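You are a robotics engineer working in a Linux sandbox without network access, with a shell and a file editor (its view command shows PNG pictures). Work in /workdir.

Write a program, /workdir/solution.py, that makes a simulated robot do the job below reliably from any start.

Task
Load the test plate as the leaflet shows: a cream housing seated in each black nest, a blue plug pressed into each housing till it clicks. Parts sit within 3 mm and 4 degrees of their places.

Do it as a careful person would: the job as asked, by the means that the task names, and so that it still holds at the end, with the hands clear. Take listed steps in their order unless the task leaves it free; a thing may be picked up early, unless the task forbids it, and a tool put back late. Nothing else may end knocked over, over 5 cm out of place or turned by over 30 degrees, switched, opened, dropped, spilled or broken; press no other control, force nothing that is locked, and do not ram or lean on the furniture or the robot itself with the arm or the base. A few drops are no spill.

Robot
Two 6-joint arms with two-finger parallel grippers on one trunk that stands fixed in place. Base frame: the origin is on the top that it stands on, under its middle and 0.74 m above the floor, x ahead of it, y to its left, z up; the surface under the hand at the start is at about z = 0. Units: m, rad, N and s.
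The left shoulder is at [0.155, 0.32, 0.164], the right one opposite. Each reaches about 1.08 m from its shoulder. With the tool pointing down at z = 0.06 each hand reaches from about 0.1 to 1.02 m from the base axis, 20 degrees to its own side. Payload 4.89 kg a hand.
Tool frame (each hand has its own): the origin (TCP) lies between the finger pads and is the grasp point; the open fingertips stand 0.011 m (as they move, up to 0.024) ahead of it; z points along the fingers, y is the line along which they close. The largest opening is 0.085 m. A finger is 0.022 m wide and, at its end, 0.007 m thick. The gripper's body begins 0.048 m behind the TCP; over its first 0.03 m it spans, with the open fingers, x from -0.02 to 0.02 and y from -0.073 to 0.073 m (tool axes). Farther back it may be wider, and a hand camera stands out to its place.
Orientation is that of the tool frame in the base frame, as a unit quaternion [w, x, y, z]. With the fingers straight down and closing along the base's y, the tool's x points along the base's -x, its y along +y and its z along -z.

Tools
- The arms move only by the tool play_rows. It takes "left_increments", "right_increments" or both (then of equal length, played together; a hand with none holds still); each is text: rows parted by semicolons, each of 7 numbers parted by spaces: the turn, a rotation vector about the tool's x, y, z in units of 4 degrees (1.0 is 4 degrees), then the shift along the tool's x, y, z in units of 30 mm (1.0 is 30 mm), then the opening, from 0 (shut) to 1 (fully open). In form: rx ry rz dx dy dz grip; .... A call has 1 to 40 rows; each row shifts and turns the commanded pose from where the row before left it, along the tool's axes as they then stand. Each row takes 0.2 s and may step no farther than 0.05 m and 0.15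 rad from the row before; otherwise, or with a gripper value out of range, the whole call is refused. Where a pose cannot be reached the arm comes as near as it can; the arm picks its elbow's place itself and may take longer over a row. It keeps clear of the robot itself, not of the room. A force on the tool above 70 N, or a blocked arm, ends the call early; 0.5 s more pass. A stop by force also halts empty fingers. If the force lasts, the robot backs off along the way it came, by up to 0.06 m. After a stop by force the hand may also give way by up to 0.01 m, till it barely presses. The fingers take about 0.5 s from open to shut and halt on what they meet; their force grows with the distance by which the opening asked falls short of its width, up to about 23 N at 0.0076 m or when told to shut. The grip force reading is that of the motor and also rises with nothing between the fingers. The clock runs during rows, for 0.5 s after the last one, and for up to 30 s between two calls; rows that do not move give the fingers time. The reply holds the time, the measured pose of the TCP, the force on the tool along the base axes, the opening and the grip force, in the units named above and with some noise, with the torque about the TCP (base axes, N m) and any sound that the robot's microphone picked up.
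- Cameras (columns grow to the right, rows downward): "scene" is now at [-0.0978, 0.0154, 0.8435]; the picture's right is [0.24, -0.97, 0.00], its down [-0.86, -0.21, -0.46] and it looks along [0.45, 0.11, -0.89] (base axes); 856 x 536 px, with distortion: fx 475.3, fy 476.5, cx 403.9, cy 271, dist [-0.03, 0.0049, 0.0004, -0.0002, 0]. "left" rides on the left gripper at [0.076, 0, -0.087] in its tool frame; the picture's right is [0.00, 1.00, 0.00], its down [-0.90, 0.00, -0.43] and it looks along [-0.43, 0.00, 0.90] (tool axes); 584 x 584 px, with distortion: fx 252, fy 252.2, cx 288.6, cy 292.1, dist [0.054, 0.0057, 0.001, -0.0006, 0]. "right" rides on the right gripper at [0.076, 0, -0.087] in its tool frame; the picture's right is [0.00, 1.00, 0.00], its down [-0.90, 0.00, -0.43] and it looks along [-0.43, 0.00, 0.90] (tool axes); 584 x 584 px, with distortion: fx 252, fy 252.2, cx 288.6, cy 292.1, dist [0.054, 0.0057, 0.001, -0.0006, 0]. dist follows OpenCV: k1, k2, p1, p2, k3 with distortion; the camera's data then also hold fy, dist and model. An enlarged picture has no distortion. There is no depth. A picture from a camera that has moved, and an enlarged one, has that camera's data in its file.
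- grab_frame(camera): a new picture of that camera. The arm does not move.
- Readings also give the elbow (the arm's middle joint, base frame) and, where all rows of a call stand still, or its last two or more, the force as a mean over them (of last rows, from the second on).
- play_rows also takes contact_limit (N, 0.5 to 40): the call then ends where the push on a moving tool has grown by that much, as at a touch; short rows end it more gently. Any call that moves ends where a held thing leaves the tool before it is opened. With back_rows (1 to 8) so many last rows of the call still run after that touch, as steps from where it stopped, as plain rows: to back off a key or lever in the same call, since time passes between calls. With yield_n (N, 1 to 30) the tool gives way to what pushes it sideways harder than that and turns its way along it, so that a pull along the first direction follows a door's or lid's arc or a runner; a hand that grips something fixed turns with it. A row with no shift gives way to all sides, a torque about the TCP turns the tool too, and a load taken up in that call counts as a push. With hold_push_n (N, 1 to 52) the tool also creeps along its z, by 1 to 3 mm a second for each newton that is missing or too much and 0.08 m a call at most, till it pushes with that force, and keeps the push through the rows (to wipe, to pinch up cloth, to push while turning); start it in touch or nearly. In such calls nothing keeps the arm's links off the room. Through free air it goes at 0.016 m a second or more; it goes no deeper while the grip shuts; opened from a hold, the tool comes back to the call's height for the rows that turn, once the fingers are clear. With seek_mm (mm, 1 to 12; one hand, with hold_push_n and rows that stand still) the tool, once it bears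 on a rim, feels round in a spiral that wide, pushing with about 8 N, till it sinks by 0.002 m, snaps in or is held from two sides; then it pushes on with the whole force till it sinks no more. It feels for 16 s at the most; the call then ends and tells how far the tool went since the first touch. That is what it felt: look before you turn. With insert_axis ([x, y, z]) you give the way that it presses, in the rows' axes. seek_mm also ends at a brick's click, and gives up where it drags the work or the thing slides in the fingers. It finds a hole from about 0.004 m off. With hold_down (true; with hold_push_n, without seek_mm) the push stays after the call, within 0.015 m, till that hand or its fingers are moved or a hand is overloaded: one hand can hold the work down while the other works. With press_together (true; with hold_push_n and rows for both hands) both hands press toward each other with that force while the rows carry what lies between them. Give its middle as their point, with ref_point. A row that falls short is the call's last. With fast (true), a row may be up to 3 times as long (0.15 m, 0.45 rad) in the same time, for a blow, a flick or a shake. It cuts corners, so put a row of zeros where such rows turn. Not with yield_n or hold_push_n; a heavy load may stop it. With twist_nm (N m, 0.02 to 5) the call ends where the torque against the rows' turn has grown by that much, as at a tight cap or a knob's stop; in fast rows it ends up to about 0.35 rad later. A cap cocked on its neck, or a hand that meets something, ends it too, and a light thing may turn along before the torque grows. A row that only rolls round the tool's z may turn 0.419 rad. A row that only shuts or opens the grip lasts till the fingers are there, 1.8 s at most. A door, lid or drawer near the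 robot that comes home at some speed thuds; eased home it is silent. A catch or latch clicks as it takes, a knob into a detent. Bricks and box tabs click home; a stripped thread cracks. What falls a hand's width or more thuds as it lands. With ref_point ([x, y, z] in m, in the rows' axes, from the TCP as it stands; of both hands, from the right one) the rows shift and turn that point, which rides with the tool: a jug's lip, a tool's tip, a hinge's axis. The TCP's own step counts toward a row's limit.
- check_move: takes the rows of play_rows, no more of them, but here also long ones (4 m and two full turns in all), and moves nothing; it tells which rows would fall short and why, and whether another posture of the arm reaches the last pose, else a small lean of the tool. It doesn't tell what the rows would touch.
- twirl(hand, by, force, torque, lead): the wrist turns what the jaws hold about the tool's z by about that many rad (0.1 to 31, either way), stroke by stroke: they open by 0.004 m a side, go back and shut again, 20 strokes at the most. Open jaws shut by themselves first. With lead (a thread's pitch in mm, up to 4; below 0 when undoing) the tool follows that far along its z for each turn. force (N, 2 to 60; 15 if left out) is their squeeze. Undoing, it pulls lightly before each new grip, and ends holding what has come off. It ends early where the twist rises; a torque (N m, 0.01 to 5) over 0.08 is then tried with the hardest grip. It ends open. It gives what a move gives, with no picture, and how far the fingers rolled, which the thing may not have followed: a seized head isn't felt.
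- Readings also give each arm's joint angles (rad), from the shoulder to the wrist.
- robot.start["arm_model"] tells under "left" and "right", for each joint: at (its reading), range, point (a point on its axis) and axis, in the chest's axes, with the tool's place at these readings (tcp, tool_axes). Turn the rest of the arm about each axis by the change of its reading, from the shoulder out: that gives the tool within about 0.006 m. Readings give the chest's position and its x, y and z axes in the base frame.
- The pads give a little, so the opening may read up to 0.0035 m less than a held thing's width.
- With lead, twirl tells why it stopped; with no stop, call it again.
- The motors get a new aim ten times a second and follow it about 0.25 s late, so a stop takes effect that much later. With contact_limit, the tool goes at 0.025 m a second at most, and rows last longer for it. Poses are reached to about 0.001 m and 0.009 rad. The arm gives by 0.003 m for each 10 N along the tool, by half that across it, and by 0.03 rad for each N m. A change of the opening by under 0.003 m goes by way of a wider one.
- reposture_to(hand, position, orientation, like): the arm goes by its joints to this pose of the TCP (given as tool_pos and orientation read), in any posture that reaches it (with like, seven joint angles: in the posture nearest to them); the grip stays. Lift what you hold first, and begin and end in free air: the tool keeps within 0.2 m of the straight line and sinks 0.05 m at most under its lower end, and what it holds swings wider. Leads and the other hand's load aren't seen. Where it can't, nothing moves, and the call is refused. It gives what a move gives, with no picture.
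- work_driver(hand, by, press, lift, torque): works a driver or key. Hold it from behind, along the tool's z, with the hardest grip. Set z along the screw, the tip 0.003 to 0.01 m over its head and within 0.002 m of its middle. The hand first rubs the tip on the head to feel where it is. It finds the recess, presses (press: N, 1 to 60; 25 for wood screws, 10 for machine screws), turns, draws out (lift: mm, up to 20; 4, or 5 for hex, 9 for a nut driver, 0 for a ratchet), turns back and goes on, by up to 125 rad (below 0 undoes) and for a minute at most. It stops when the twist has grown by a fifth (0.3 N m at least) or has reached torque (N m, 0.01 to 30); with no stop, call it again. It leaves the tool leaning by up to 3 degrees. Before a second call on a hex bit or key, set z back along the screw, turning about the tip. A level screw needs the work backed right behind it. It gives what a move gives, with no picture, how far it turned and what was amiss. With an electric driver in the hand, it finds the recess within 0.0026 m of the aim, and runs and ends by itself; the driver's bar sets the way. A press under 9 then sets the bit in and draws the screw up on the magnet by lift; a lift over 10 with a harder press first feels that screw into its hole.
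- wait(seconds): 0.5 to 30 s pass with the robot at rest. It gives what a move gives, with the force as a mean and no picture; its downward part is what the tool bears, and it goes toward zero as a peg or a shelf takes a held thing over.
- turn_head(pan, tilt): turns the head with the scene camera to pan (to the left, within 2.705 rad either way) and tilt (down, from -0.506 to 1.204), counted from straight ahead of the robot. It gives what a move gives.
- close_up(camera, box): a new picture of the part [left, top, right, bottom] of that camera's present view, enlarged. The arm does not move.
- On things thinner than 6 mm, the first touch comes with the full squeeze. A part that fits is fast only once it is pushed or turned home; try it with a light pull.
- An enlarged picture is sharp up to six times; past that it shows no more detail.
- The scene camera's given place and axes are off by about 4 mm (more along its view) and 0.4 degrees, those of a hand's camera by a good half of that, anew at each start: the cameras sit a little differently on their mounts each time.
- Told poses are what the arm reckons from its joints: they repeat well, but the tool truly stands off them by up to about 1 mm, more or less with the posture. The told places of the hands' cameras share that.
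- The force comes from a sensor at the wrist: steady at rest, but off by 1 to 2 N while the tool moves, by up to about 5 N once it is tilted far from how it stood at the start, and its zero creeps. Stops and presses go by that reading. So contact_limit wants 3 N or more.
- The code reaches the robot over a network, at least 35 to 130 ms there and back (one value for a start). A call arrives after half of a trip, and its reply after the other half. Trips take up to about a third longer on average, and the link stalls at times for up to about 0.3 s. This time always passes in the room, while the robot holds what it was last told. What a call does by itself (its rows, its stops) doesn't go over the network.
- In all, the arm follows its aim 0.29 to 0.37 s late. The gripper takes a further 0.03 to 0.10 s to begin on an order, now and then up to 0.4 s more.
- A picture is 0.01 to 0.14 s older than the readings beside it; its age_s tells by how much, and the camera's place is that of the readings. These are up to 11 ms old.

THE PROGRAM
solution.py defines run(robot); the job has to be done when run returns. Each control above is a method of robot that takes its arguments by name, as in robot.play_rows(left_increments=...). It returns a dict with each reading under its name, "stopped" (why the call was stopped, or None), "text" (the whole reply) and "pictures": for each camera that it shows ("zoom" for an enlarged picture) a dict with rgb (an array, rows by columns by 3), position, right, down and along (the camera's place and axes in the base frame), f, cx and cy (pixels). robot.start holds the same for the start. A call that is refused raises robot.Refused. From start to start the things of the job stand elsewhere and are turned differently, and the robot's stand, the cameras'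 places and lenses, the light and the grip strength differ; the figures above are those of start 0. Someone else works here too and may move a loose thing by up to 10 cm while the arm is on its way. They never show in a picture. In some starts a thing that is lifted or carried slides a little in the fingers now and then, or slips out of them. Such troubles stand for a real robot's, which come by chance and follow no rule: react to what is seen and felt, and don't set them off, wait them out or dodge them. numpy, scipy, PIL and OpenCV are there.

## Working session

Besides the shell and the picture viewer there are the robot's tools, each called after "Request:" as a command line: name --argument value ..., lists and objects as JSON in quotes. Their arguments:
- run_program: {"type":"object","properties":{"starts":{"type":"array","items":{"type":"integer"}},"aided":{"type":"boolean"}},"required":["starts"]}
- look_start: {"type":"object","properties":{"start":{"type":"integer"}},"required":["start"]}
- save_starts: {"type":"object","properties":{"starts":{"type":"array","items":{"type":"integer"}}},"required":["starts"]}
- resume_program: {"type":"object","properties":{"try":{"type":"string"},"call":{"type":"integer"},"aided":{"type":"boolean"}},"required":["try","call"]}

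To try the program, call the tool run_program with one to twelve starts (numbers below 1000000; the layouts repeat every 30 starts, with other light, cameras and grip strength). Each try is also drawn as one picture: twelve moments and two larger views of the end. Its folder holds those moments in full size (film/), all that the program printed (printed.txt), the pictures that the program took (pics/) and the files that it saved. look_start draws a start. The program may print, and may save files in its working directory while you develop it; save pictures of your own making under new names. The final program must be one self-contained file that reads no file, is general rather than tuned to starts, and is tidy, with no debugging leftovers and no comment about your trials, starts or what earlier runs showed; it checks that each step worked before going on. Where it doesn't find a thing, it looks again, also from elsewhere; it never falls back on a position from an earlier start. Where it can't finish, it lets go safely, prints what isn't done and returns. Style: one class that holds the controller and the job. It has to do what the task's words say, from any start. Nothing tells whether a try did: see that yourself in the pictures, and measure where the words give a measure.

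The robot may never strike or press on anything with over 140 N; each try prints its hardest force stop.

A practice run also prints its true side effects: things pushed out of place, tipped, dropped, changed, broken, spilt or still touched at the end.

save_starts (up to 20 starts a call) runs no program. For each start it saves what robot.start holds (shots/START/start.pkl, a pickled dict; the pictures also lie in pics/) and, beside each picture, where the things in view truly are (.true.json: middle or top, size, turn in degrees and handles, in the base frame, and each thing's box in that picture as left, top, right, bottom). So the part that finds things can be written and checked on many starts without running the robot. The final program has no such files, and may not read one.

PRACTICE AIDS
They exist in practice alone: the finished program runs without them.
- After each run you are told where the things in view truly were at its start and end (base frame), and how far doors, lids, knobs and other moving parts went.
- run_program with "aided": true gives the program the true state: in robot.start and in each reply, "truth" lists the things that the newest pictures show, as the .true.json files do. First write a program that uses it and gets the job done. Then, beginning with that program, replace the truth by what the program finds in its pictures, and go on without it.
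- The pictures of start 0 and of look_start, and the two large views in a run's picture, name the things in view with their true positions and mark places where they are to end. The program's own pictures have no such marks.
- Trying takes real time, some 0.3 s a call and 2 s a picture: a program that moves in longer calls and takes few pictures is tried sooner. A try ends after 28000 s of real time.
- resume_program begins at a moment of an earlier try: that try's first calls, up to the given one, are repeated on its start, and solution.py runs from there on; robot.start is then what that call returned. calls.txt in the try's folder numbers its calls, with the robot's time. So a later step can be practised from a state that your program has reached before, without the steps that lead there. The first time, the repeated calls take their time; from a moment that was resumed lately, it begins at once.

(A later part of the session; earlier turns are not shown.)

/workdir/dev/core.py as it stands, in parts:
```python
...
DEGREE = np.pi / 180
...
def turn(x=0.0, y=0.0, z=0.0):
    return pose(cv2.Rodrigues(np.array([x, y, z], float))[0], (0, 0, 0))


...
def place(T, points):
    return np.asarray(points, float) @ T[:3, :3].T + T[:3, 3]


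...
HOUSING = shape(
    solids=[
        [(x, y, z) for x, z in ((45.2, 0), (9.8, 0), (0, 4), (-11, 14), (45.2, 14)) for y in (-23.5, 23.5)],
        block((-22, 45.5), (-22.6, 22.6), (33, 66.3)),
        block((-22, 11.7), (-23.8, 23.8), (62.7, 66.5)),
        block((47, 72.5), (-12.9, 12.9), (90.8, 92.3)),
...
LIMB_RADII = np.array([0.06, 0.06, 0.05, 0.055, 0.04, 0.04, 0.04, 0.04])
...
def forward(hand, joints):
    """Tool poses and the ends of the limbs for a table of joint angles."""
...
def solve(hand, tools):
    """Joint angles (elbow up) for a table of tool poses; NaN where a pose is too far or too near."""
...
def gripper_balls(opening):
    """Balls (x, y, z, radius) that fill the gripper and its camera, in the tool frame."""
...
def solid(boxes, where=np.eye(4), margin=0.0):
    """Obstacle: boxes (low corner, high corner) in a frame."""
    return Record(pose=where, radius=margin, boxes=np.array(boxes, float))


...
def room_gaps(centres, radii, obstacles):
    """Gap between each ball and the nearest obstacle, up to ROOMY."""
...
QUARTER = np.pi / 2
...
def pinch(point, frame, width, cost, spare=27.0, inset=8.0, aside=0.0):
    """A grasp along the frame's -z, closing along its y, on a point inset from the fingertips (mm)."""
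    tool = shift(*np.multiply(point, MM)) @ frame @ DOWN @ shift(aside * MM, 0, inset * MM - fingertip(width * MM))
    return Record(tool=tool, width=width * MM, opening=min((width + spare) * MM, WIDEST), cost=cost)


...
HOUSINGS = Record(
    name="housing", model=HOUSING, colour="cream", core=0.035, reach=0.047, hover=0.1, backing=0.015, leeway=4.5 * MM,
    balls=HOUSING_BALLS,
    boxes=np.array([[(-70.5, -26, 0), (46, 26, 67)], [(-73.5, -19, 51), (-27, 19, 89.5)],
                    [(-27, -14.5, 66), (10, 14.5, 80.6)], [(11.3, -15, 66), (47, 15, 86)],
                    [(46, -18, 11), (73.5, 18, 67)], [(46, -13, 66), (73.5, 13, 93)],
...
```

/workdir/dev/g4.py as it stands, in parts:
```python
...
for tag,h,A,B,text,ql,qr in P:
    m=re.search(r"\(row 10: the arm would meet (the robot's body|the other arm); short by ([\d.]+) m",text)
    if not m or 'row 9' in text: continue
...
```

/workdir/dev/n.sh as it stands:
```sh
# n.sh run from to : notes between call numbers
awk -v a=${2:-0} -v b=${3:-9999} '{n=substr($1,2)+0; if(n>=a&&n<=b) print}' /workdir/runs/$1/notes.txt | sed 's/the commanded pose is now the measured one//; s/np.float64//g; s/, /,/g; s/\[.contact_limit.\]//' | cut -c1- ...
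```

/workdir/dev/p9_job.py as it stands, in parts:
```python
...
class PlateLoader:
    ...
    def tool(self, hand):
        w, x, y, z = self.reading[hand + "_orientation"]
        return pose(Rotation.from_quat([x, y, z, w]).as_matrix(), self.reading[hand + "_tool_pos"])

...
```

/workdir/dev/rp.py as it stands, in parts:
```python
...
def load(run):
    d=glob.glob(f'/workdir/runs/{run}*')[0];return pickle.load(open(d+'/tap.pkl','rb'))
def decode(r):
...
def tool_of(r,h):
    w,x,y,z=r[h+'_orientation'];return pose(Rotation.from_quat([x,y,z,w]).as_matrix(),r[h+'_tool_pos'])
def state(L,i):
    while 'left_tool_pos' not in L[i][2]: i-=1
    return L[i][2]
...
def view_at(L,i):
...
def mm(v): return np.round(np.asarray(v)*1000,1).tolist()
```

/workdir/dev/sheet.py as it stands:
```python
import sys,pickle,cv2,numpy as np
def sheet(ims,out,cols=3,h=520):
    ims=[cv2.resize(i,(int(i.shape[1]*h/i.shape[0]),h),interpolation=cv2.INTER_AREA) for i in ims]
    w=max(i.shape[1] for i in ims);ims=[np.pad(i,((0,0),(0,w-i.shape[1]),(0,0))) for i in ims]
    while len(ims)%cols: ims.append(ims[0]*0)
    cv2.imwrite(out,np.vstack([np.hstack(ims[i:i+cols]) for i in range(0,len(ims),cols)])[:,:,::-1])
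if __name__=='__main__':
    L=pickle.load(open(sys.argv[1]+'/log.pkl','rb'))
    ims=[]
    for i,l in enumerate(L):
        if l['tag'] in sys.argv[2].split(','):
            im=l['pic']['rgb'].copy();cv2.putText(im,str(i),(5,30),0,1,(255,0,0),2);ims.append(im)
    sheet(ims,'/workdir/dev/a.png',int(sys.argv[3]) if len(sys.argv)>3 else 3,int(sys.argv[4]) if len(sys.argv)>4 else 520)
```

```bash
cd /workdir; sh dev/n.sh 025_start41 120 150; echo; sh dev/n.sh 025_start50 0 300 170
```

```text
[120 t298] RECOVER RuntimeError: the right arm fell short
[121 t299] MOVE right plug [39.2,315.0] > 2 [339.2,305.1] cost 2.38 lean 26 g63 0.4s
[123 t302] RECOVER RuntimeError: the right arm fell short
[124 t303] MOVE left plug [39.2,315.0] > 2 [339.2,305.1] cost 2.49 lean 37 g92 0.7s
[125 t305] RECOVER RuntimeError: the right arm fell short
[126 t306] MOVE right plug [39.2,315.0] > 2 [339.2,305.1] cost 2.62 lean 24 g153 0.7s
[127 t308] RECOVER RuntimeError: the left arm fell short
[128 t309] MOVE left plug [39.2,315.0] > 2 [339.2,305.1] cost 2.95 lean 36 g122 0.4s
[129 t311] RECOVER RuntimeError: the right arm fell short
[130 t312] MOVE right plug [39.2,315.0] > 2 [339.2,305.1] cost 3.00 lean 26 g63 0.4s
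[132 t316] RECOVER RuntimeError: the right arm fell short
[133 t317] MOVE left plug [39.2,315.0] > 2 [339.2,305.1] cost 3.41 lean 37 g92 0.4s
[134 t319] RECOVER RuntimeError: the right arm fell short
[134 t319] MOVE right plug [39.2,315.0] > 2 [339.2,305.1] cost 3.53 lean 24 g153 0.4s
[135 t320] RECOVER RuntimeError: the left arm fell short
[136 t322] MOVE right plug [39.2,315.0] > 2 [339.2,305.1] cost 3.71 lean 26 g63 0.4s
[138 t326] RECOVER RuntimeError: the right arm fell short
[139 t327] MOVE left plug [39.2,315.0] > 2 [339.2,305.1] cost 3.83 lean 36 g122 0.4s
[140 t328] RECOVER RuntimeError: the right arm fell short
[140 t328] MOVE left plug [39.2,315.0] > 2 [339.2,305.1] cost 4.30 lean 37 g92 0.4s
[141 t330] RECOVER RuntimeError: the right arm fell short
[141 t330] MOVE right plug [39.2,315.0] > 2 [339.2,305.1] cost 4.35 lean 24 g153 0.4s
[142 t331] RECOVER RuntimeError: the left arm fell short
[143 t333] MOVE right plug [39.2,315.0] > 2 [339.2,305.1] cost 4.78 lean 26 g63 0.5s
[145 t338] RECOVER RuntimeError: the right arm fell short
[146 t339] MOVE left plug [39.2,315.0] > 2 [339.2,305.1] cost 4.81 lean 36 g122 0.6s
[147 t341] RECOVER RuntimeError: the right arm fell short
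[147 t341] MOVE right plug [39.2,315.0] > 2 [339.2,305.1] cost 4.90 lean 24 g153 0.4s
[148 t342] RECOVER RuntimeError: the left arm fell short
[149 t344] MOVE left plug [39.2,315.0] > 2 [339.2,305.1] cost 5.21 lean 37 g92 0.4s
[150 t345] RECOVER RuntimeError: the right arm fell short
[150 t345] MOVE right plug [39.2,315.0] > 2 [339.2,305.1] cost 5.40 lean 24 g153 0.5s

[18 t41] plate [355.8,63.4,-0.0] -0.4 True leaflet [535.2,101.1,0.1]
[18 t41] mounts {'left': ([-0.9,0.4,-0.7],(0.8)),'right': ([4.2,-0.7,-1.3],(0.8))}
[18 t41] identify [0.41,0.28,0.36,0.43,0.36,0.39]
[18 t41] found housing[481.0,173.3,49.8] y81.9 t0.8 | err[1.0,0.3,-2.2] y82.0 t0
[18 t41] found housing[161.4,226.1,53.5] y-8.8 t5.9 | err[3.4,-1.9,2.5] y-11.0 t11
[18 t41] found housing[404.4,376.8,59.5] y-89.9 t0.7 | err[0.4,-2.2,-0.5] y-90.0 t0
[18 t41] found plug[244.7,-155.8,13.7] y0.0 t2.2 | err[-0.3,1.2,0.7] y-49.0 t0
[18 t41] found plug[464.0,-114.3,20.2] y0.1 t1.9 | err[1.0,3.7,5.2] y-54.0 t13
[18 t41] found plug[384.1,-175.2,15.2] y-0.2 t1.7 | err[-0.9,-0.2,-1.8] y-157.0 t0
[21 t56] plate [355.6,63.5,-0.0] -0.2 True leaflet [536.3,103.4,0.2]
[21 t56] mounts {'left': ([-0.9,0.4,-0.7],(0.8)),'right': ([4.2,-0.7,-1.3],(0.8))}
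[21 t56] MOVE right housing [481.7,173.3] > 0 [336.6,173.6] cost 1.70 lean 1 g151 9.1s
[25 t72] again housing[480.1,172.3,52.5] y81.9 t0.4 | err[0.1,-0.7,0.5] y82.0 t0 ([0.55],[])
[28 t82]   grip 0.0488
[32 t91] held housing[322.0,173.3,138.6] y178.9 t0.2 | err[-0.0,-0.7,-0.4] y179.0 t0 0.71 moved [0.0,0.3,1.4] [0.5 0.2 0.6]
[32 t91] plate [354.8,64.4] -0.26 [0.81]
[35 t101]   stop left [-0.4,0.3,4.0] [-0.3,-0.2,0.9] [] 
[39 t106] plate [354.7,64.6] -0.32 [0.73]
[39 t106] place housing[334.9,174.7,83.2] y180.0 t0.0 | err[-0.1,-1.3,0.2] y-180.0 t0 [0.55] 0.98
[39 t106] MOVE right housing [404.2,377.4] > 1 [335.2,64.7] cost 0.29 lean 1 g4 5.7s
[43 t118] again housing[404.3,378.3,60.4] y-90.6 t0.5 | err[0.3,-0.7,0.4] y-90.0 t0 ([0.47],[])
[46 t127]   grip 0.0488
[50 t137] held housing[322.6,63.9,130.1] y179.6 t0.7 | err[0.6,-1.1,0.1] y-180.0 t1 0.75 moved [-0.9,-0.7,7.9] [0.1 0.6 0.3]
[50 t137] plate [355.6,63.8] -0.27 [0.82]
[53 t146]   stop left [-0.4,-0.1,4.2] [-0.2,-0.3,0.4] [] 
[57 t150] plate [355.6,63.9] -0.27 [0.69]
[57 t150] place housing[334.7,63.8,83.2] y-180.0 t0.0 | err[0.7,-1.2,0.2] y-180.0 t0 [0.52] 0.99
[57 t150] MOVE right housing [166.4,224.1] > 2 [335.6,-46.0] cost 0.61 lean 6 g4 1.7s
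[61 t162] again housing[158.7,226.9,51.8] y-11.0 t11.2 | err[0.7,-1.1,0.8] y-11.0 t11 ([0.35],[0.35,0.35,0.22])
[64 t176]   grip 0.0488
[66 t184] PLAY the housing has slipped out [222.6,63.3,220.8] [-0.3,-0.5,-0.3]
[66 t184] RECOVER RuntimeError: the housing has slipped out
[75 t195] identify [0.45]
[75 t195] found housing[101.7,116.9,26.3] y-104.9 t90.2 | err[2.7,-1.1,1.3] y-104.0 t93
[78 t200] plate [355.4,64.6] -0.34 [0.67]
[78 t200] place housing[335.6,174.6,83.2] y179.7 t0.0 | err[0.6,-1.4,0.2] y-180.0 t0 [0.36] 0.91
[81 t203] plate [355.7,64.9] -0.32 [0.68]
[81 t203] place housing[334.6,64.2,83.2] y180.0 t0.0 | err[0.6,-0.8,0.2] y-180.0 t0 [0.4] 0.97
[81 t203] MOVE right housing [152.1,103.5] > None [176.9,-63.1] cost 3.36 lean 29 g73 8.3s
[85 t221] again housing[99.4,117.6,24.3] y-104.4 t89.5 | err[0.4,-0.4,-0.7] y-104.0 t93 ([0.46],[])
[88 t230]   grip 0.0744
[89 t232] PLAY the housing has slipped out [109.6,155.6,83.9] [0.0,-0.2,-0.6]
[89 t232] RECOVER RuntimeError: the housing has slipped out
[98 t252] identify [0.3,0.31]
[98 t252] found housing[98.1,118.6,25.4] y-100.8 t90.5 | err[1.1,-0.4,0.4] y-101.0 t93
[101 t272] plate [355.6,64.9] -0.04 [0.68]
[101 t272] place housing[334.9,64.9,83.2] y-179.6 t0.0 | err[0.9,-0.1,0.2] y-180.0 t0 [0.45] 0.97
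[101 t272] MOVE right housing [149.3,108.8] > None [192.2,60.0] cost 0.73 lean 1 g57 7.7s
[106 t291] again housing[98.3,118.4,26.3] y-101.1 t92.2 | err[1.3,-0.6,1.3] y-101.0 t93 ([0.5],[])
[109 t300]   grip 0.0733
[113 t306] held housing[142.6,45.5,80.8] y-90.8 t90.6 | err[0.6,-0.5,-0.2] y-91.0 t95 0.59 moved [0.5,-1.8,0.4] [ 0.3 -0.1  0.6]
[115 t314]   stop left [0.1,0.1,4.9] [-0.5,-0.4,-1.2] [] 
[119 t319] again housing[140.7,59.8,26.5] y-89.6 t92.1 | err[0.7,-1.2,1.5] y-89.0 t93 ([0.51],[])
[119 t319] MOVE right housing [192.9,60.1] > None [196.9,16.9] cost 3.09 lean 31 g73 5.6s
[122 t329] again housing[140.7,60.3,25.3] y-89.9 t92.9 | err[0.7,-0.7,0.3] y-89.0 t93 ([0.45],[])
[125 t338]   grip 0.0751
[127 t343] PLAY the housing has slipped out [143.6,-7.7,156.0] [-0.7,0.0,0.5]
[127 t343] RECOVER RuntimeError: the housing has slipped out
[137 t359] identify [0.46]
[137 t359] found housing[136.7,-12.2,26.0] y-83.3 t91.5 | err[0.7,-0.2,1.0] y-83.0 t93
[140 t365] plate [355.6,64.5] -0.02 [0.72]
[140 t365] place housing[334.5,63.8,83.2] y-179.5 t0.0 | err[0.5,-1.2,0.2] y-180.0 t0 [0.44] 0.9
[140 t365] MOVE right housing [188.5,-6.1] > None [556.9,363.1] cost 2.98 lean 45 g81 4.5s
[144 t379] again housing[137.0,-12.1,25.9] y-83.2 t92.8 | err[1.0,-0.1,0.9] y-83.0 t93 ([0.42],[])
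[147 t388]   grip 0.0747
[148 t391] PLAY the housing has slipped out [127.6,55.2,84.2] [-0.3,-1.1,-1.5]
[148 t391] RECOVER RuntimeError: the housing has slipped out
[157 t409] identify [0.4]
[157 t409] found housing[145.8,19.5,25.6] y-85.9 t92.6 | err[0.8,-1.5,0.6] y-86.0 t93
[160 t416] plate [356.7,65.0] 0.0 [0.72]
[160 t416] place housing[335.7,64.5,83.2] y-179.5 t0.0 | err[1.7,-0.5,0.2] y-180.0 t0 [0.44] 0.89
[160 t416] MOVE right housing [197.9,23.2] > None [556.9,363.1] cost 3.04 lean 45 g81 7.6s
[165 t437] again housing[145.1,21.0,26.5] y-86.0 t91.1 | err[0.1,-0.0,1.5] y-86.0 t93 ([0.41],[])
[168 t446]   grip 0.0747
[169 t449] PLAY the housing has slipped out [143.7,61.0,85.5] [-0.8,-0.2,-1.2]
[169 t449] RECOVER RuntimeError: the housing has slipped out
[178 t467] identify [0.39,0.39]
[178 t467] found housing[152.6,8.1,26.7] y-83.1 t91.2 | err[0.6,-0.9,1.7] y-83.0 t93
[181 t485] plate [356.0,64.4] 0.04 [0.7]
[181 t485] place housing[335.3,63.8,83.2] y-179.6 t0.0 | err[1.3,-1.2,0.2] y-180.0 t0 [0.4] 0.91
[181 t485] MOVE right housing [204.4,14.5] > None [556.9,363.1] cost 2.92 lean 46 g81 7.8s
[185 t503] again housing[152.8,8.9,26.6] y-83.0 t91.4 | err[0.8,-0.1,1.6] y-83.0 t93 ([0.39],[0.39,0.39,0.19])
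[188 t515]   grip 0.0747
[192 t526] held housing[523.8,402.0,113.5] y-140.8 t90.0 | err[2.8,2.0,-0.5] y16.0 t90 0.57 moved [-0.6,-0.9,4.1] [0.6 0.6 1.1]
[194 t534]   stop left [0.4,0.0,6.1] [1.6,-0.4,0.1] [] 
[198 t538] again housing[520.3,397.9,73.6] y-124.9 t90.4 | err[1.3,-1.1,-0.4] y91.0 t90 ([0.39],[0.39,0.39,0.24])
[198 t538] MOVE left housing [556.6,360.5] > 2 [336.6,-45.7] cost 3.78 lean 60 g110 1.8s
[203 t558] again housing[518.5,399.2,73.5] y135.5 t88.6 | err[-0.5,0.2,-0.5] y91.0 t90 ([0.23],[0.2,0.19,0.19])
[206 t571]   grip 0.0488
[210 t582] held housing[322.7,-45.1,137.6] y179.7 t2.2 | err[0.7,-0.1,-0.4] y180.0 t2 0.67 moved [-3.5,-0.1,-1.1] [-0.1 -1.9  0.1]
[210 t582] plate [355.9,64.3] -0.0 [0.77]
[213 t592]   stop left [-0.2,-0.2,3.7] [1.9,-2.6,1.5] [] 
[217 t597] plate [356.1,64.2] 0.03 [0.71]
[217 t597] place housing[335.6,-46.2,83.2] y180.0 t0.0 | err[1.6,-0.2,0.2] y-180.0 t0 [0.51] 0.86
[217 t597] MOVE left plug [464.2,-114.7] > 0 [340.5,174.6] cost 0.28 lean 2 g5 1.4s
[222 t603] again plug[463.7,-117.7,15.6] y0.1 t11.1 | err[0.7,0.3,0.6] y-54.0 t13 ([0.56],[]) ([0.73],[])
[225 t611]   grip 0.0178
[229 t620] plate [355.5,64.9] 0.04 [0.72]
[229 t620] place housing[334.9,175.2,83.2] y-179.8 t0.0 | err[-0.1,-0.8,0.2] y-180.0 t0 [0.56] 0.98
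[230 t620] held plug[342.8,174.5,170.1] y179.5 t2.5 | err[1.8,-0.5,-1.9] y-55.0 t2 0.9 moved [-0.9,-0.4,2.1] [ 0.2  2.3 -0. ]
[233 t627]   stop left [0.6,-0.6,10.0] [0.2,-1.1,1.5] ['heard: snap'] 
[237 t631] plate [355.4,64.8] 0.02 [0.69]
[237 t631] place plug[338.8,174.7,116.5] y-179.9 t0.0 | err[-0.2,-0.3,0.5] y-57.0 t0 [0.55] 0.89
[237 t631] MOVE left plug [244.4,-156.1] > 1 [340.2,63.8] cost 0.28 lean 2 g455 1.0s
[241 t637] again plug[246.0,-157.0,14.0] y0.1 t0.0 | err[1.0,0.0,1.0] y-49.0 t0 ([0.56],[]) ([0.74],[])
[244 t645]   grip 0.0181
[248 t652] plate [355.6,64.4] -0.04 [0.65]
[248 t652] place housing[334.7,64.2,83.2] y-179.7 t0.0 | err[0.7,-0.8,0.2] y-180.0 t0 [0.57] 0.97
[249 t652] held plug[338.1,63.6,170.6] y-179.4 t0.8 | err[1.1,-0.4,-0.4] y-27.0 t0 0.94 moved [0.6,-0.4,1.2] [-0.1  0.7 -0. ]
[252 t660]   stop left [0.3,0.1,6.9] [-0.3,-1.3,1.4] ['heard: snap'] 
[256 t664] plate [355.6,64.4] 0.01 [0.68]
[256 t664] place plug[339.3,64.1,116.5] y-179.7 t0.0 | err[0.3,-0.9,0.5] y-27.0 t0 [0.59] 0.9
[256 t664] MOVE left plug [384.5,-175.1] > 2 [340.5,-46.2] cost 0.24 lean 2 g5 0.4s
[260 t668] again plug[387.4,-176.1,14.0] y-0.2 t0.0 | err[2.4,-0.1,-3.0] y-157.0 t0 ([0.48],[]) ([0.7],[])
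[263 t676]   grip 0.0181
[267 t682] plate [355.5,63.9] -0.01 [0.72]
[267 t682] place housing[334.6,-46.4,83.2] y180.0 t0.0 | err[0.6,-0.4,0.2] y-180.0 t0 [0.55] 0.94
[268 t682] held plug[339.6,-47.3,172.1] y-180.0 t1.1 | err[1.6,-0.3,-1.9] y-157.0 t0 0.93 moved [1.2,-0.2,-1.0] [ 0.   1.4 -0. ]
[271 t689]   stop left [0.2,0.0,6.0] [-0.3,-0.7,1.5] ['heard: snap'] 
[275 t694] plate [355.6,64.2] -0.02 [0.68]
[275 t694] place plug[338.8,-46.1,116.5] y-180.0 t0.0 | err[0.8,-0.1,0.5] y-157.0 t0 [0.55] 0.9
```

```bash
cd /workdir/dev; cat > aa.py <<'EOF'
from rp import *
names='base shoulder upper elbow fore w1 w2 w3 grip cam'.split()
def caps(h,r):
    T=tool_of(r,h);q=solve(h,T);tool,limbs=forward(h,q)
    L=list(limbs[0]);L+=[place(T,[(0,0,-0.03),(0,0,-0.16)]),place(T,[(0.081,0,-0.098)]*2)]
    return np.array(L),np.r_[LIMB_RADII,0.04,0.022]
def gap(r):
    A,ra=caps('left',r);B,rb=caps('right',r)
    s=np.linspace(0,1,30)[:,None,None]
    a=A[:,0]*(1-s)+A[:,1]*s;b=B[:,0]*(1-s)+B[:,1]*s
    D=np.linalg.norm(a[:,None,:,None]-b[None,:,None,:],axis=-1).min((0,1))-ra[:,None]-rb[None]
    o=np.argsort(D.ravel())[:3]
    return [(names[k//10],names[k%10],round(D.ravel()[k]*1000)) for k in o]
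import os
for run in sorted(os.listdir('/workdir/runs')):
    if not os.path.exists(f'/workdir/runs/{run}/tap.pkl'): continue
    L=load(run);last=None;best=None
    for i,(n,a,r) in enumerate(L):
        if 'left_tool_pos' not in r: continue
        t=r.get('text','')
        try: g=gap(r)
        except Exception: continue
        if 'would meet' in t:
            m=[l for l in t.split('\n') if 'would meet' in l][0]
            if g!=last: print(run,i,g,m[m.index('(')-8:][:110])
            last=g
        elif best is None or g[0][2]<best[0][2]: best=g
    print('   ',run,'closest ok',best and best[0])
EOF
python3 aa.py 2>&1 | grep -v "^    0[01]" | cut -c1-230 | head -70
```

```text
019_start31 58 [('base', 'grip', 56), ('base', 'w3', 71), ('shoulder', 'grip', 76)]  row 10 (row 10: the arm would meet the robot's body; short by 0.005 m and 0.0 rad)
    020_start32 closest ok ('base', 'grip', 43)
    020_start33 closest ok ('shoulder', 'grip', 72)
    020_start34 closest ok ('shoulder', 'grip', 49)
    020_start35 closest ok ('base', 'grip', 56)
    020_start36 closest ok ('upper', 'w2', 69)
    024_start33 closest ok ('shoulder', 'grip', 79)
    024_start35 closest ok ('base', 'grip', 53)
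    024_start36 closest ok ('shoulder', 'cam', 39)
    024_start41 closest ok ('base', 'grip', 35)
    024_start43 closest ok ('shoulder', 'grip', 47)
    024_start44 closest ok ('shoulder', 'cam', 56)
025_start41 116 [('upper', 'w2', 11), ('upper', 'w1', 23), ('upper', 'cam', 46)]  row 13 (row 13: the arm would meet the other arm; short by 0.011 m and 0.035 rad)
025_start41 120 [('upper', 'w2', 12), ('upper', 'w1', 23), ('upper', 'cam', 48)] : row 1 (row 1: the arm would meet the other arm; short by 0.039 m and 0.105 rad)
025_start41 125 [('upper', 'w2', 11), ('upper', 'w1', 23), ('upper', 'cam', 47)] : row 1 (row 1: the arm would meet the other arm; short by 0.037 m and 0.052 rad)
025_start41 129 [('upper', 'w2', 12), ('upper', 'w1', 23), ('upper', 'cam', 46)] : row 1 (row 1: the arm would meet the other arm; short by 0.03 m and 0.07 rad)
025_start41 132 [('upper', 'w2', 12), ('upper', 'w1', 23), ('upper', 'cam', 45)] : row 1 (row 1: the arm would meet the other arm; short by 0.03 m and 0.035 rad)
025_start41 140 [('upper', 'w2', 12), ('upper', 'w1', 23), ('upper', 'cam', 46)] : row 1 (row 1: the arm would meet the other arm; short by 0.037 m and 0.07 rad)
025_start41 141 [('upper', 'w2', 12), ('upper', 'w1', 23), ('upper', 'cam', 45)] : row 1 (row 1: the arm would meet the other arm; short by 0.039 m and 0.105 rad)
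025_start41 145 [('upper', 'cam', 28), ('upper', 'w2', 53), ('upper', 'w3', 55)] : row 7 (row 7: the arm would meet the other arm; short by 0.024 m and 0.017 rad)
025_start41 150 [('upper', 'cam', 30), ('upper', 'w2', 55), ('elbow', 'w3', 56)] : row 1 (row 1: the arm would meet the other arm; short by 0.031 m and 0.035 rad)
025_start41 161 [('upper', 'cam', 29), ('upper', 'w2', 54), ('elbow', 'w3', 55)] : row 1 (row 1: the arm would meet the other arm; short by 0.041 m and 0.07 rad)
    025_start41 closest ok ('upper', 'w2', 11)
    025_start43 closest ok ('shoulder', 'grip', 48)
025_start45 22 [('upper', 'cam', 37), ('elbow', 'cam', 56), ('upper', 'grip', 94)] : row 6 (row 6: the arm would meet the other arm; short by 0.028 m and 0.07 rad)
    025_start45 closest ok ('upper', 'w2', 93)
    025_start50 closest ok ('base', 'w2', 38)
```

```bash
cd /workdir/dev; sh n.sh 025_start41 0 120 200 | tail -32; python3 - <<'EOF'
from rp import *
exec(open('aa.py').read().split('import os')[0])
L=load('025_start41')
for i in range(108,121):
    n,a,r=L[i]
    if 'left_tool_pos' in r: print(i,n,[k for k in a],r['left_tool_pos'],np.round(solve('left',tool_of(r,'left'))[0],2),r['right_tool_pos'],np.round(solve('right',tool_of(r,'right'))[0],2),gap(r)[0])
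EOF
```

```text
[57 t165] plate [354.4,415.7] -0.13 [0.64]
[57 t165] place housing[334.0,417.0,83.2] y-179.8 t0.0 | err[-1.0,0.0,0.2] y-180.0 t0 [0.5] 0.99
[57 t165] MOVE left housing [436.9,730.1] > 2 [334.7,305.7] cost 0.23 lean 1 g4 2.3s
[60 t173] again housing[438.1,728.1,60.2] y-89.3 t1.2 | err[-0.9,-0.9,0.2] y-89.0 t0 ([0.29],[0.29,0.29,0.26])
[63 t185]   grip 0.049
[67 t196] held housing[319.7,305.7,134.5] y179.8 t0.3 | err[-0.3,-0.3,-1.5] y180.0 t0 0.76 moved [-0.7,-0.5,2.0] [ 0.1 -0.1  0.2]
[67 t196] plate [354.6,414.8] -0.13 [0.8]
[70 t204]   stop left [0.2,-0.0,2.9] [-0.3,0.0,0.8] [] 
[74 t209] plate [355.0,415.1] -0.14 [0.66]
[74 t209] place housing[334.3,305.1,83.2] y179.8 t0.0 | err[-0.7,0.1,0.2] y180.0 t0 [0.52] 0.97
[74 t209] MOVE left plug [201.4,135.3] > 0 [338.3,526.4] cost 0.32 lean 2 g395 2.1s
[79 t217] again plug[200.6,135.1,14.0] y-0.2 t0.0 | err[0.6,0.1,1.0] y154.0 t0 ([0.56],[]) ([0.71],[])
[82 t224]   grip 0.018
[86 t233] plate [354.1,415.8] -0.14 [0.63]
[86 t233] place housing[333.8,526.7,83.2] y179.6 t0.0 | err[-1.2,0.7,0.2] y180.0 t0 [0.45] 0.84
[87 t233] held plug[336.7,527.0,167.6] y179.8 t1.2 | err[-0.3,-0.0,-1.4] y-153.0 t0 0.93 moved [-0.2,-0.0,2.8] [-0.2  0.7 -0. ]
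[90 t241]   stop left [0.7,-0.0,5.6] [0.0,0.0,1.5] ['heard: snap'] 
[94 t246] plate [354.6,415.4] -0.13 [0.62]
[94 t246] place plug[338.5,526.4,116.5] y179.6 t0.0 | err[-0.5,0.4,0.5] y-153.0 t0 [0.58] 0.87
[94 t246] MOVE right plug [171.5,284.4] > 1 [338.9,417.0] cost 0.71 lean 10 g64 1.4s
[100 t261] again plug[169.2,288.8,14.0] y-0.2 t0.0 | err[0.2,1.8,1.0] y-142.0 t0 ([0.54],[]) ([0.8],[])
[103 t268]   grip 0.018
[107 t276] plate [356.2,415.2] -0.09 [0.57]
[107 t276] place housing[335.2,416.7,83.2] y-179.9 t0.0 | err[0.2,-0.3,0.2] y-180.0 t0 [0.54] 0.96
[108 t276] held plug[336.7,415.7,173.6] y-180.0 t0.4 | err[-1.3,-0.3,2.6] y173.0 t0 0.9 moved [2.2,0.1,-2.2] [-0.  -0.2  0. ]
[111 t284]   stop left [-1.2,0.2,10.1] [-0.8,-0.2,1.3] ['heard: snap'] 
[115 t288] plate [356.2,415.3] -0.09 [0.53]
[115 t288] place plug[340.8,416.9,116.5] y-179.9 t0.0 | err[-0.2,-0.1,0.5] y173.0 t0 [0.56] 0.87
[115 t288] MOVE right plug [39.2,315.0] > 2 [339.2,305.1] cost 1.56 lean 24 g153 0.5s
[116 t292] RECOVER RuntimeError: the left arm fell short
[118 t295] MOVE right plug [39.2,315.0] > 2 [339.2,305.1] cost 1.82 lean 26 g63 0.6s
[120 t298] RECOVER RuntimeError: the right arm fell short
109 play_rows ['right_increments', 'contact_limit'] [0.2068, 0.1574, 0.6188] [ 0.6  -0.24  1.    0.76  1.57 -0.  ] [0.3413, 0.4174, 0.1709] [1.14 1.05 0.47 1.6  1.75 1.14] ('base', 'cam', 113)
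110 play_rows ['right_increments', 'contact_limit'] [0.2068, 0.1574, 0.6188] [ 0.6  -0.24  1.    0.76  1.57 -0.  ] [0.3414, 0.4174, 0.1536] [1.14 1.05 0.5  1.63 1.74 1.13] ('base', 'cam', 109)
111 play_rows ['right_increments', 'contact_limit'] [0.2068, 0.1574, 0.6188] [ 0.6  -0.24  1.    0.76  1.57 -0.  ] [0.3402, 0.4172, 0.1429] [1.14 1.05 0.53 1.66 1.74 1.14] ('base', 'cam', 105)
112 play_rows ['right_increments'] [0.2068, 0.1574, 0.6188] [ 0.6  -0.24  1.    0.76  1.57 -0.  ] [0.3403, 0.4171, 0.1429] [1.14 1.04 0.54 1.66 1.73 1.14] ('base', 'cam', 105)
113 play_rows ['right_increments'] [0.2068, 0.1574, 0.6187] [ 0.6  -0.24  1.    0.76  1.57 -0.  ] [0.326, 0.4176, 0.2213] [1.16 1.07 0.29 1.44 1.74 1.15] ('base', 'cam', 124)
114 wait ['seconds'] [0.2068, 0.1574, 0.6188] [ 0.6  -0.24  1.    0.76  1.57 -0.  ] [0.3261, 0.4175, 0.2212] [1.16 1.07 0.29 1.44 1.74 1.15] ('base', 'cam', 124)
116 play_rows ['left_increments'] [0.3179, 0.5754, 0.6192] [-1.   -0.24  1.    0.76  1.57 -0.  ] [0.3253, 0.4168, 0.2211] [1.16 1.06 0.31 1.44 1.74 1.15] ('upper', 'w2', 11)
117 play_rows ['right_increments'] [0.3179, 0.5753, 0.6192] [-1.   -0.24  1.    0.76  1.57 -0.  ] [0.3256, 0.4169, 0.2213] [1.16 1.06 0.3  1.44 1.74 1.15] ('upper', 'w2', 11)
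118 play_rows ['right_increments'] [0.3179, 0.5753, 0.6192] [-1.   -0.24  1.    0.76  1.57 -0.  ] [0.3241, 0.4169, 0.2309] [1.16 1.08 0.25 1.4  1.74 1.16] ('upper', 'w2', 12)
119 play_rows ['right_increments'] [0.3179, 0.5753, 0.6192] [-1.   -0.24  1.    0.76  1.57 -0.  ] [0.3242, 0.4169, 0.2308] [1.16 1.08 0.25 1.4  1.74 1.16] ('upper', 'w2', 12)
120 play_rows ['right_increments'] [0.3179, 0.5753, 0.6192] [-1.   -0.24  1.    0.76  1.57 -0.  ] [0.3242, 0.4169, 0.2308] [1.16 1.08 0.25 1.4  1.74 1.16] ('upper', 'w2', 12)
```

```bash
cd /workdir/dev; python3 - <<'EOF'
from rp import *
g=HOUSINGS.grasps
for k in (4,57,73,81,110,151):
    T=g.tool[k];print(k,mm(T[:3,3]),'z',T[:3,2].round(2),'y',T[:3,1].round(2),'x',T[:3,0].round(2),g.width[k],round(g.cost[k],2))
L=load('025_start50')
for i in (64,65,66,88,89,109,110,111,125,126,127,147,148,168,169,188,189,190):
    n,a,r=L[i]
    tr=[t for t in (r.get('truth') or []) if 'hous' in t['name']] if isinstance(r.get('truth'),list) else None
    print(i,n,r['right_tool_pos'],r['right_opening'],r['right_gripper_force'],r['right_ft_force'],r['right_wrist_torque'],r['stopped'],[l for l in r['text'].split('\n') if 'heard' in l])
EOF
```

```text
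4 [6.0, -0.0, 55.0] z [-0.  0. -1.] y [-0. -1.  0.] x [ 1. -0. -0.] 0.051000000000000004 0.0
57 [-28.0, 7.2, 51.5] z [-0. -1.  0.] y [0. 0. 1.] x [ 1. -0.  0.] 0.074 0.5
73 [-53.6, 6.3, 51.5] z [ 0.5  -0.87  0.  ] y [0. 0. 1.] x [ 0.87  0.5  -0.  ] 0.074 0.5
81 [-55.1, 5.1, 51.5] z [ 0.71 -0.71  0.  ] y [0. 0. 1.] x [ 0.71  0.71 -0.  ] 0.074 0.5
110 [23.5, -0.0, 63.2] z [ 0.5   0.   -0.87] y [-0. -1. -0.] x [ 0.87 -0.    0.5 ] 0.051000000000000004 0.43
151 [42.0, 0.0, 61.0] z [ 0.  0. -1.] y [0. 1. 0.] x [-1.  0. -0.] 0.051000000000000004 1.2
64 play_rows [0.1636, 0.2257, 0.0561] 0.0488 31.9 [-0.4, -0.6, -0.3] [0.11, -0.07, -0.02] None []
65 play_rows [0.1783, 0.2233, 0.1129] 0.0488 31.7 [-0.3, -0.3, -2.1] [0.07, -0.06, -0.02] None []
66 play_rows [0.2226, 0.0633, 0.2208] 0.0 25.1 [-0.3, -0.5, -0.3] [0.11, -0.05, -0.01] stopped in row 20 (right hand): the held thing left the tool; the commanded pose is now the measured one []
88 play_rows [0.1135, 0.169, 0.0296] 0.0744 31.3 [-0.3, 0.0, 0.1] [-0.01, 0.01, 0.0] None []
89 play_rows [0.1096, 0.1556, 0.0839] 0.0 26.1 [0.0, -0.2, -0.6] [-0.02, 0.04, -0.04] stopped in row 7 (right hand): the held thing left the tool; the commanded pose is now the measured one []
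109 play_rows [0.1046, 0.1459, 0.0332] 0.0733 30.4 [-0.4, -0.5, -0.4] [0.03, 0.02, -0.03] None []
110 play_rows [0.1005, 0.1309, 0.0886] 0.0733 30.7 [-0.2, -0.2, -1.9] [0.09, -0.03, -0.03] None []
111 play_rows [0.1415, 0.0735, 0.0889] 0.0733 30.7 [0.0, -0.4, -1.6] [0.11, 0.02, 0.0] None []
125 play_rows [0.1412, 0.1142, 0.0316] 0.0751 31.5 [-0.3, -0.1, -1.2] [-0.06, -0.04, 0.0] None []
126 play_rows [0.1405, 0.0985, 0.0853] 0.0751 31.2 [-0.7, -0.4, -2.2] [0.06, -0.08, 0.01] None []
127 play_rows [0.1436, -0.0077, 0.156] 0.0 25.6 [-0.7, 0.0, 0.5] [-0.05, -0.1, 0.04] stopped in row 10 (right hand): the held thing left the tool; the commanded pose is now the measured one []
147 play_rows [0.1314, 0.0431, 0.0312] 0.0747 31.5 [-0.2, -0.4, -0.4] [-0.02, -0.02, -0.04] None []
148 play_rows [0.1276, 0.0552, 0.0842] 0.0 25.6 [-0.3, -1.1, -1.5] [-0.01, -0.04, -0.01] stopped in row 7 (right hand): the held thing left the tool; the commanded pose is now the measured one []
168 play_rows [0.1425, 0.0765, 0.0315] 0.0747 31.9 [-0.9, -1.5, 2.6] [0.12, -0.11, -0.01] None []
169 play_rows [0.1437, 0.061, 0.0855] 0.0629 2.5 [-0.8, -0.2, -1.2] [-0.08, -0.07, 0.01] None []
188 play_rows [0.1463, 0.0636, 0.0308] 0.0747 31.9 [-0.3, -0.2, -0.6] [-0.03, 0.0, -0.01] None []
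189 play_rows [0.1487, 0.0483, 0.0862] 0.0747 32.1 [0.0, -0.3, -2.7] [-0.02, 0.0, -0.05] None []
190 play_rows [0.5166, 0.3956, 0.1708] 0.0747 31.6 [1.1, -0.4, -1.8] [0.13, 0.02, 0.12] None []
```

```bash
cd /workdir/dev; python3 - <<'EOF'
from rp import *
for inset in (8,13,17):
  for p in range(-60,91,15):
    out=[]
    for x in (-20,-24,-28,-32,-36,-40,-44,-50):
        g=pinch((x,0,51.5),turn(x=QUARTER)@turn(y=p*DEGREE),74,0.5,inset=inset)
        def gap(o):
            b=gripper_balls(o);return room_gaps(place(g.tool,b[:,:3]),b[:,3],[solid(HOUSING.boxes)]).min()
        out.append(f"{x}:{gap(g.opening)*1000:.0f}/{gap(g.width)*1000:.0f}")
    print(inset,p,g.tool[:3,2].round(2),' '.join(out))
print(mm(HOUSING.boxes))
EOF
```

```text
8 -60 [ 0.87  0.5  -0.  ] -20:-9/-10 -24:-8/-9 -28:-4/-5 -32:-1/-6 -36:-1/-6 -40:1/-5 -44:1/-4 -50:3/-3
8 -45 [ 0.71  0.71 -0.  ] -20:-6/-7 -24:-6/-7 -28:-5/-7 -32:-2/-5 -36:-1/-6 -40:-1/-6 -44:1/-4 -50:4/-1
8 -30 [ 0.5   0.87 -0.  ] -20:-1/-5 -24:-0/-5 -28:-0/-5 -32:-0/-5 -36:-0/-5 -40:-0/-5 -44:0/-5 -50:4/-1
8 -15 [ 0.26  0.97 -0.  ] -20:-2/-3 -24:2/-2 -28:3/-2 -32:3/-2 -36:3/-2 -40:3/-2 -44:3/-2 -50:3/-2
8 0 [ 0.  1. -0.] -20:-2/-3 -24:2/-0 -28:5/-0 -32:5/-0 -36:5/-0 -40:5/-0 -44:5/-0 -50:5/-0
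8 15 [-0.26  0.97 -0.  ] -20:-7/-8 -24:-5/-4 -28:-1/-3 -32:3/-2 -36:3/-2 -40:3/-2 -44:3/-2 -50:3/-2
8 30 [-0.5   0.87 -0.  ] -20:-9/-11 -24:-9/-8 -28:-6/-8 -32:-4/-7 -36:-4/-7 -40:-4/-6 -44:-2/-5 -50:-0/-5
8 45 [-0.71  0.71 -0.  ] -20:-12/-11 -24:-12/-11 -28:-12/-9 -32:-12/-9 -36:-12/-9 -40:-12/-9 -44:-10/-8 -50:-6/-7
8 60 [-0.87  0.5  -0.  ] -20:-15/-15 -24:-15/-15 -28:-15/-15 -32:-15/-15 -36:-18/-18 -40:-22/-22 -44:-23/-23 -50:-23/-23
8 75 [-0.97  0.26 -0.  ] -20:-19/-19 -24:-22/-22 -28:-25/-25 -32:-27/-27 -36:-28/-28 -40:-28/-28 -44:-28/-28 -50:-27/-27
8 90 [-1.  0. -0.] -20:-29/-29 -24:-25/-25 -28:-25/-25 -32:-29/-29 -36:-33/-33 -40:-37/-37 -44:-41/-41 -50:-47/-47
13 -60 [ 0.87  0.5  -0.  ] -20:-13/-15 -24:-9/-11 -28:-8/-10 -32:-4/-6 -36:-1/-6 -40:-1/-6 -44:-0/-5 -50:-0/-5
13 -45 [ 0.71  0.71 -0.  ] -20:-9/-11 -24:-9/-11 -28:-9/-11 -32:-6/-7 -36:-2/-5 -40:-1/-6 -44:-1/-6 -50:2/-3
13 -30 [ 0.5   0.87 -0.  ] -20:-4/-6 -24:-1/-5 -28:-1/-5 -32:-1/-5 -36:-1/-5 -40:-1/-5 -44:-1/-6 -50:0/-5
13 -15 [ 0.26  0.97 -0.  ] -20:-3/-5 -24:0/-5 -28:0/-5 -32:0/-5 -36:0/-5 -40:0/-5 -44:0/-5 -50:0/-5
13 0 [ 0.  1. -0.] -20:-2/-5 -24:2/-3 -28:3/-3 -32:3/-3 -36:3/-3 -40:3/-3 -44:3/-3 -50:3/-3
13 15 [-0.26  0.97 -0.  ] -20:-8/-8 -24:-4/-7 -28:-2/-5 -32:-2/-5 -36:-0/-5 -40:0/-5 -44:0/-5 -50:0/-5
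13 30 [-0.5   0.87 -0.  ] -20:-9/-10 -24:-8/-9 -28:-8/-9 -32:-8/-9 -36:-8/-8 -40:-5/-5 -44:-1/-5 -50:-1/-5
13 45 [-0.71  0.71 -0.  ] -20:-14/-11 -24:-14/-11 -28:-14/-11 -32:-14/-11 -36:-14/-11 -40:-10/-11 -44:-9/-11 -50:-9/-11
13 60 [-0.87  0.5  -0.  ] -20:-15/-15 -24:-15/-15 -28:-15/-15 -32:-18/-18 -36:-22/-22 -40:-26/-26 -44:-26/-26 -50:-26/-26
13 75 [-0.97  0.26 -0.  ] -20:-23/-23 -24:-26/-26 -28:-28/-28 -32:-29/-29 -36:-29/-29 -40:-28/-28 -44:-28/-28 -50:-28/-28
13 90 [-1.  0. -0.] -20:-24/-24 -24:-26/-26 -28:-30/-30 -32:-34/-34 -36:-38/-38 -40:-42/-42 -44:-46/-46 -50:-52/-52
17 -60 [ 0.87  0.5  -0.  ] -20:-15/-16 -24:-12/-14 -28:-8/-10 -32:-7/-9 -36:-3/-5 -40:-2/-6 -44:-1/-6 -50:-1/-5
17 -45 [ 0.71  0.71 -0.  ] -20:-12/-14 -24:-12/-14 -28:-12/-14 -32:-8/-10 -36:-6/-8 -40:-3/-5 -44:-1/-6 -50:0/-5
17 -30 [ 0.5   0.87 -0.  ] -20:-6/-7 -24:-3/-5 -28:-3/-5 -32:-3/-5 -36:-3/-5 -40:-3/-5 -44:-1/-5 -50:-1/-6
17 -15 [ 0.26  0.97 -0.  ] -20:-4/-6 -24:-1/-5 -28:-1/-5 -32:-1/-5 -36:-1/-5 -40:-1/-5 -44:-1/-5 -50:-1/-5
17 0 [ 0.  1. -0.] -20:-2/-5 -24:-2/-5 -28:0/-5 -32:0/-5 -36:0/-5 -40:0/-5 -44:0/-5 -50:0/-5
17 15 [-0.26  0.97 -0.  ] -20:-6/-9 -24:-6/-9 -28:-6/-9 -32:-5/-5 -36:-1/-5 -40:-1/-5 -44:-1/-5 -50:-1/-5
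17 30 [-0.5   0.87 -0.  ] -20:-12/-9 -24:-12/-9 -28:-12/-9 -32:-11/-9 -36:-7/-6 -40:-3/-5 -44:-3/-5 -50:-3/-5
17 45 [-0.71  0.71 -0.  ] -20:-14/-14 -24:-14/-14 -28:-14/-14 -32:-14/-14 -36:-12/-14 -40:-12/-14 -44:-12/-14 -50:-12/-14
17 60 [-0.87  0.5  -0.  ] -20:-15/-15 -24:-15/-15 -28:-18/-18 -32:-22/-22 -36:-26/-26 -40:-28/-28 -44:-28/-28 -50:-24/-24
17 75 [-0.97  0.26 -0.  ] -20:-27/-27 -24:-29/-29 -28:-30/-30 -32:-30/-30 -36:-30/-30 -40:-30/-30 -44:-30/-30 -50:-31/-31
17 90 [-1.  0. -0.] -20:-26/-26 -24:-30/-30 -28:-34/-34 -32:-38/-38 -36:-42/-42 -40:-46/-46 -44:-50/-50 -50:-49/-49
[[[-11.0, -23.5, 0.0], [45.2, 23.5, 14.0]], [[-22.0, -22.6, 33.0], [45.5, 22.6, 66.3]], [[-22.0, -23.8, 62.7], [11.7, 23.8, 66.5]], [[47.0, -12.9, 90.8], [72.5, 12.9, 92.3]], [[71.2, 15.7, 11.0], [73.5, 18.0, 68.5]], [[71.2, 11.9, 67.0], [73.5, 14.2, 92.6]], [[71.2, -18.0, 11.0], [73.5, -15.7, 68.5]], [[71.2, -14.2, 67.0], [73.5, -11.9, 92.6]], [[-57.5, -22.8, 65.0], [-22.0, 22.8, 66.8]], [[-73.5, -19.2, 51.1], [-68.7, 19.2, 89.5]], [[-19.4, -14.5, 66.0], [9.6, 14.5, 80.6]], [[47.0, -17.0, 11.0], [72.5, 17.0, 67.3]], [[47.0, -12.8, 60.0], [72.0, 12.8, 92.0]], [[-70.5, -25.3, 14.3], [46.0, 25.3, 32.8]], [[-22.0, -26.0, 32.0], [46.0, 26.0, 45.3]], [[-68.7, -18.0, 52.3], [-17.5, 18.0, 88.3]], [[11.3, -15.0, 66.0], [45.2, 15.0, 85.5]], [[38.0, 7.5, 85.0], [52.6, 11.2, 104.4]]]
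```

```bash
cd /workdir/dev; python3 - <<'EOF'
from rp import *
L=load('025_start50')
ims=[]
for i in (85,106,113,192):
    while L[i][0]!='grab_frame': i-=1
    v=view_at(L,i);ims.append(cv2.resize(v.rgb,(600,600)))
cv2.imwrite('/tmp/s.png',np.vstack([np.hstack(ims[:2]),np.hstack(ims[2:])])[...,::-1])
EOF
```

```text
(no output)
```

View /tmp/s.png

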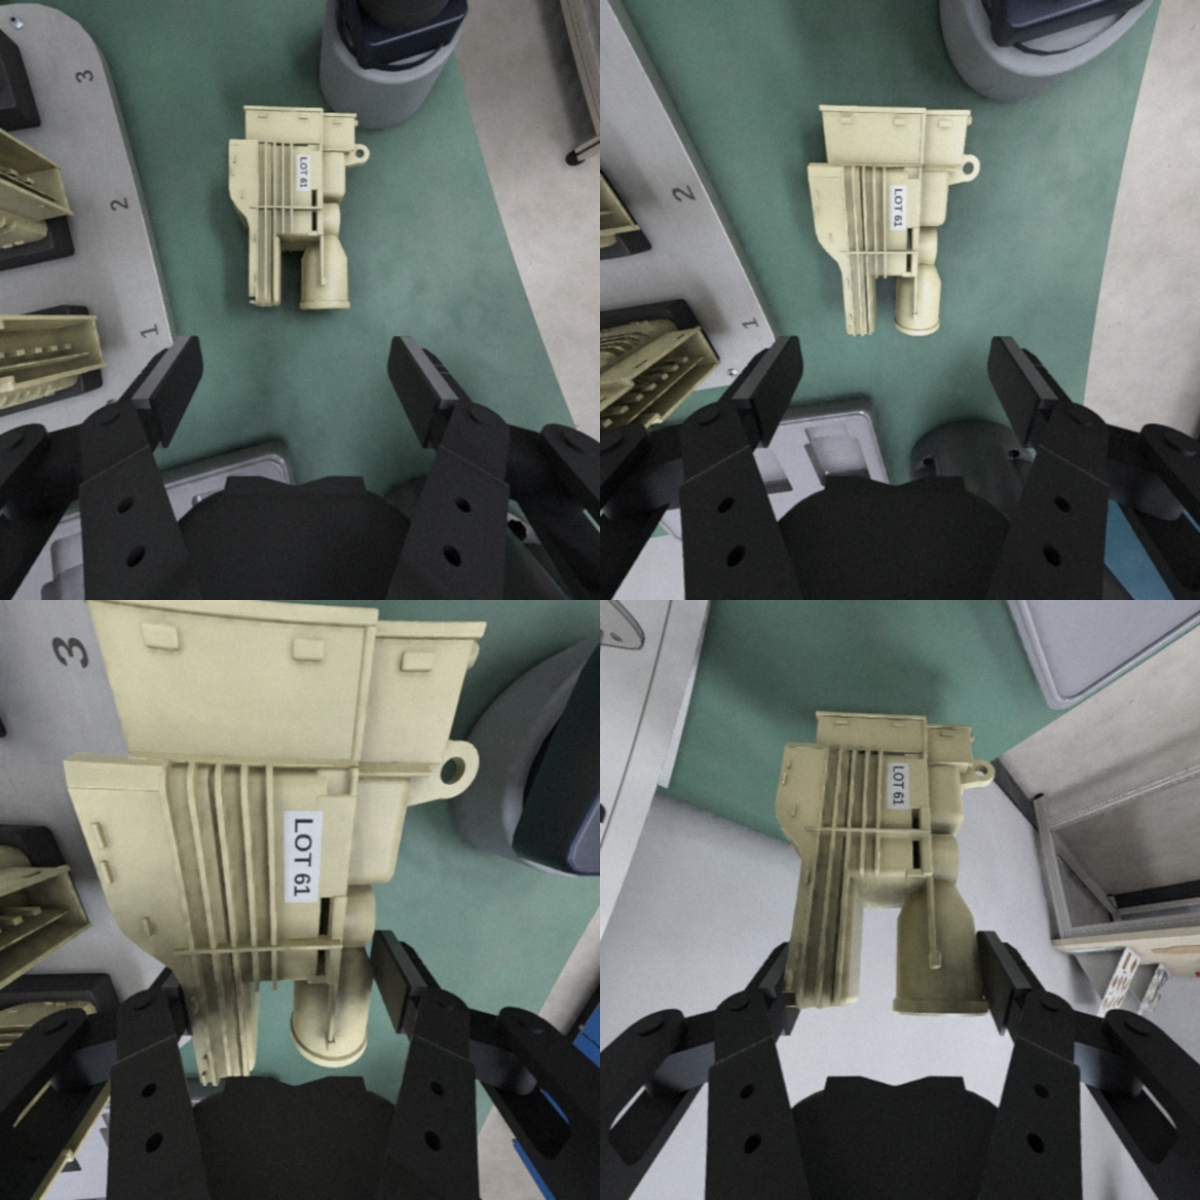

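```bash
cd /workdir/dev; grep -n "def find_again" p9_job.py; sed -n 262,297p p9_job.py
```

```text
275:    def find_again(self, part, camera):
        return spun_like(found[0], part.pose) if kind is PLUGS else found[0]

    def settle_plug(self, plug, view):
        """A plug's size tells its distance only roughly: slides it along the line of sight onto what it lies on."""
        if angle_between(plug.pose[:3, 2], UP) < 4 * DEGREE:
            plug.pose = spun_like(shift(*plug.pose[:3, 3]), plug.pose)
        lowest = place(plug.pose, PLUG.points)[:, 2].min()
        spot = place(inverse(self.plate), middle_of(plug))[:2]
        under = ((PLATE.boxes[:, 0, :2] < spot) & (spot < PLATE.boxes[:, 1, :2])).all(1)
        air = lowest - max([top for top in PLATE.boxes[under, 1, 2] if top < lowest + 4 * MM], default=0)
        sight = middle_of(plug) - view.eye
        plug.pose = shift(*sight / -sight[2] * (air - MM if air < 0.013 else 5 * MM)) @ plug.pose

    def find_again(self, part, camera):
        """Measures a part anew from near; it may have been moved or may have toppled."""
        view = self.look(camera)
        part.pose, part.margin = self.locate(part, view, (part.kind.reach, 0.11), GOOD_WORTH), MM
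        if part.kind is HOUSINGS:
            part.pose, _ = polish(HOUSING, part.pose, self.clear_for(view, part), LOOSE, part.pose)
        else:
            close = self.zoom(camera, view, place(part.pose, 2 * PLUG.points - PLUG.middle))
            part.pose = self.locate(part, close, (0.008,), 0.7)
            self.settle_plug(part, close)

    def look_over(self, parts):
        """Looks from near at the parts that are only roughly known. False if there was none."""
        rough = [part for part in parts if part.margin == ROUGH]
        for part in rough:
            part.margin = MM
            camera = self.face(middle_of(part))
            if camera and (part.nest is None or not self.is_in_place(part, self.look(camera))):
                self.find_again(part, camera)
        return bool(rough)

    # ------------------------------------------------------------ choosing
```

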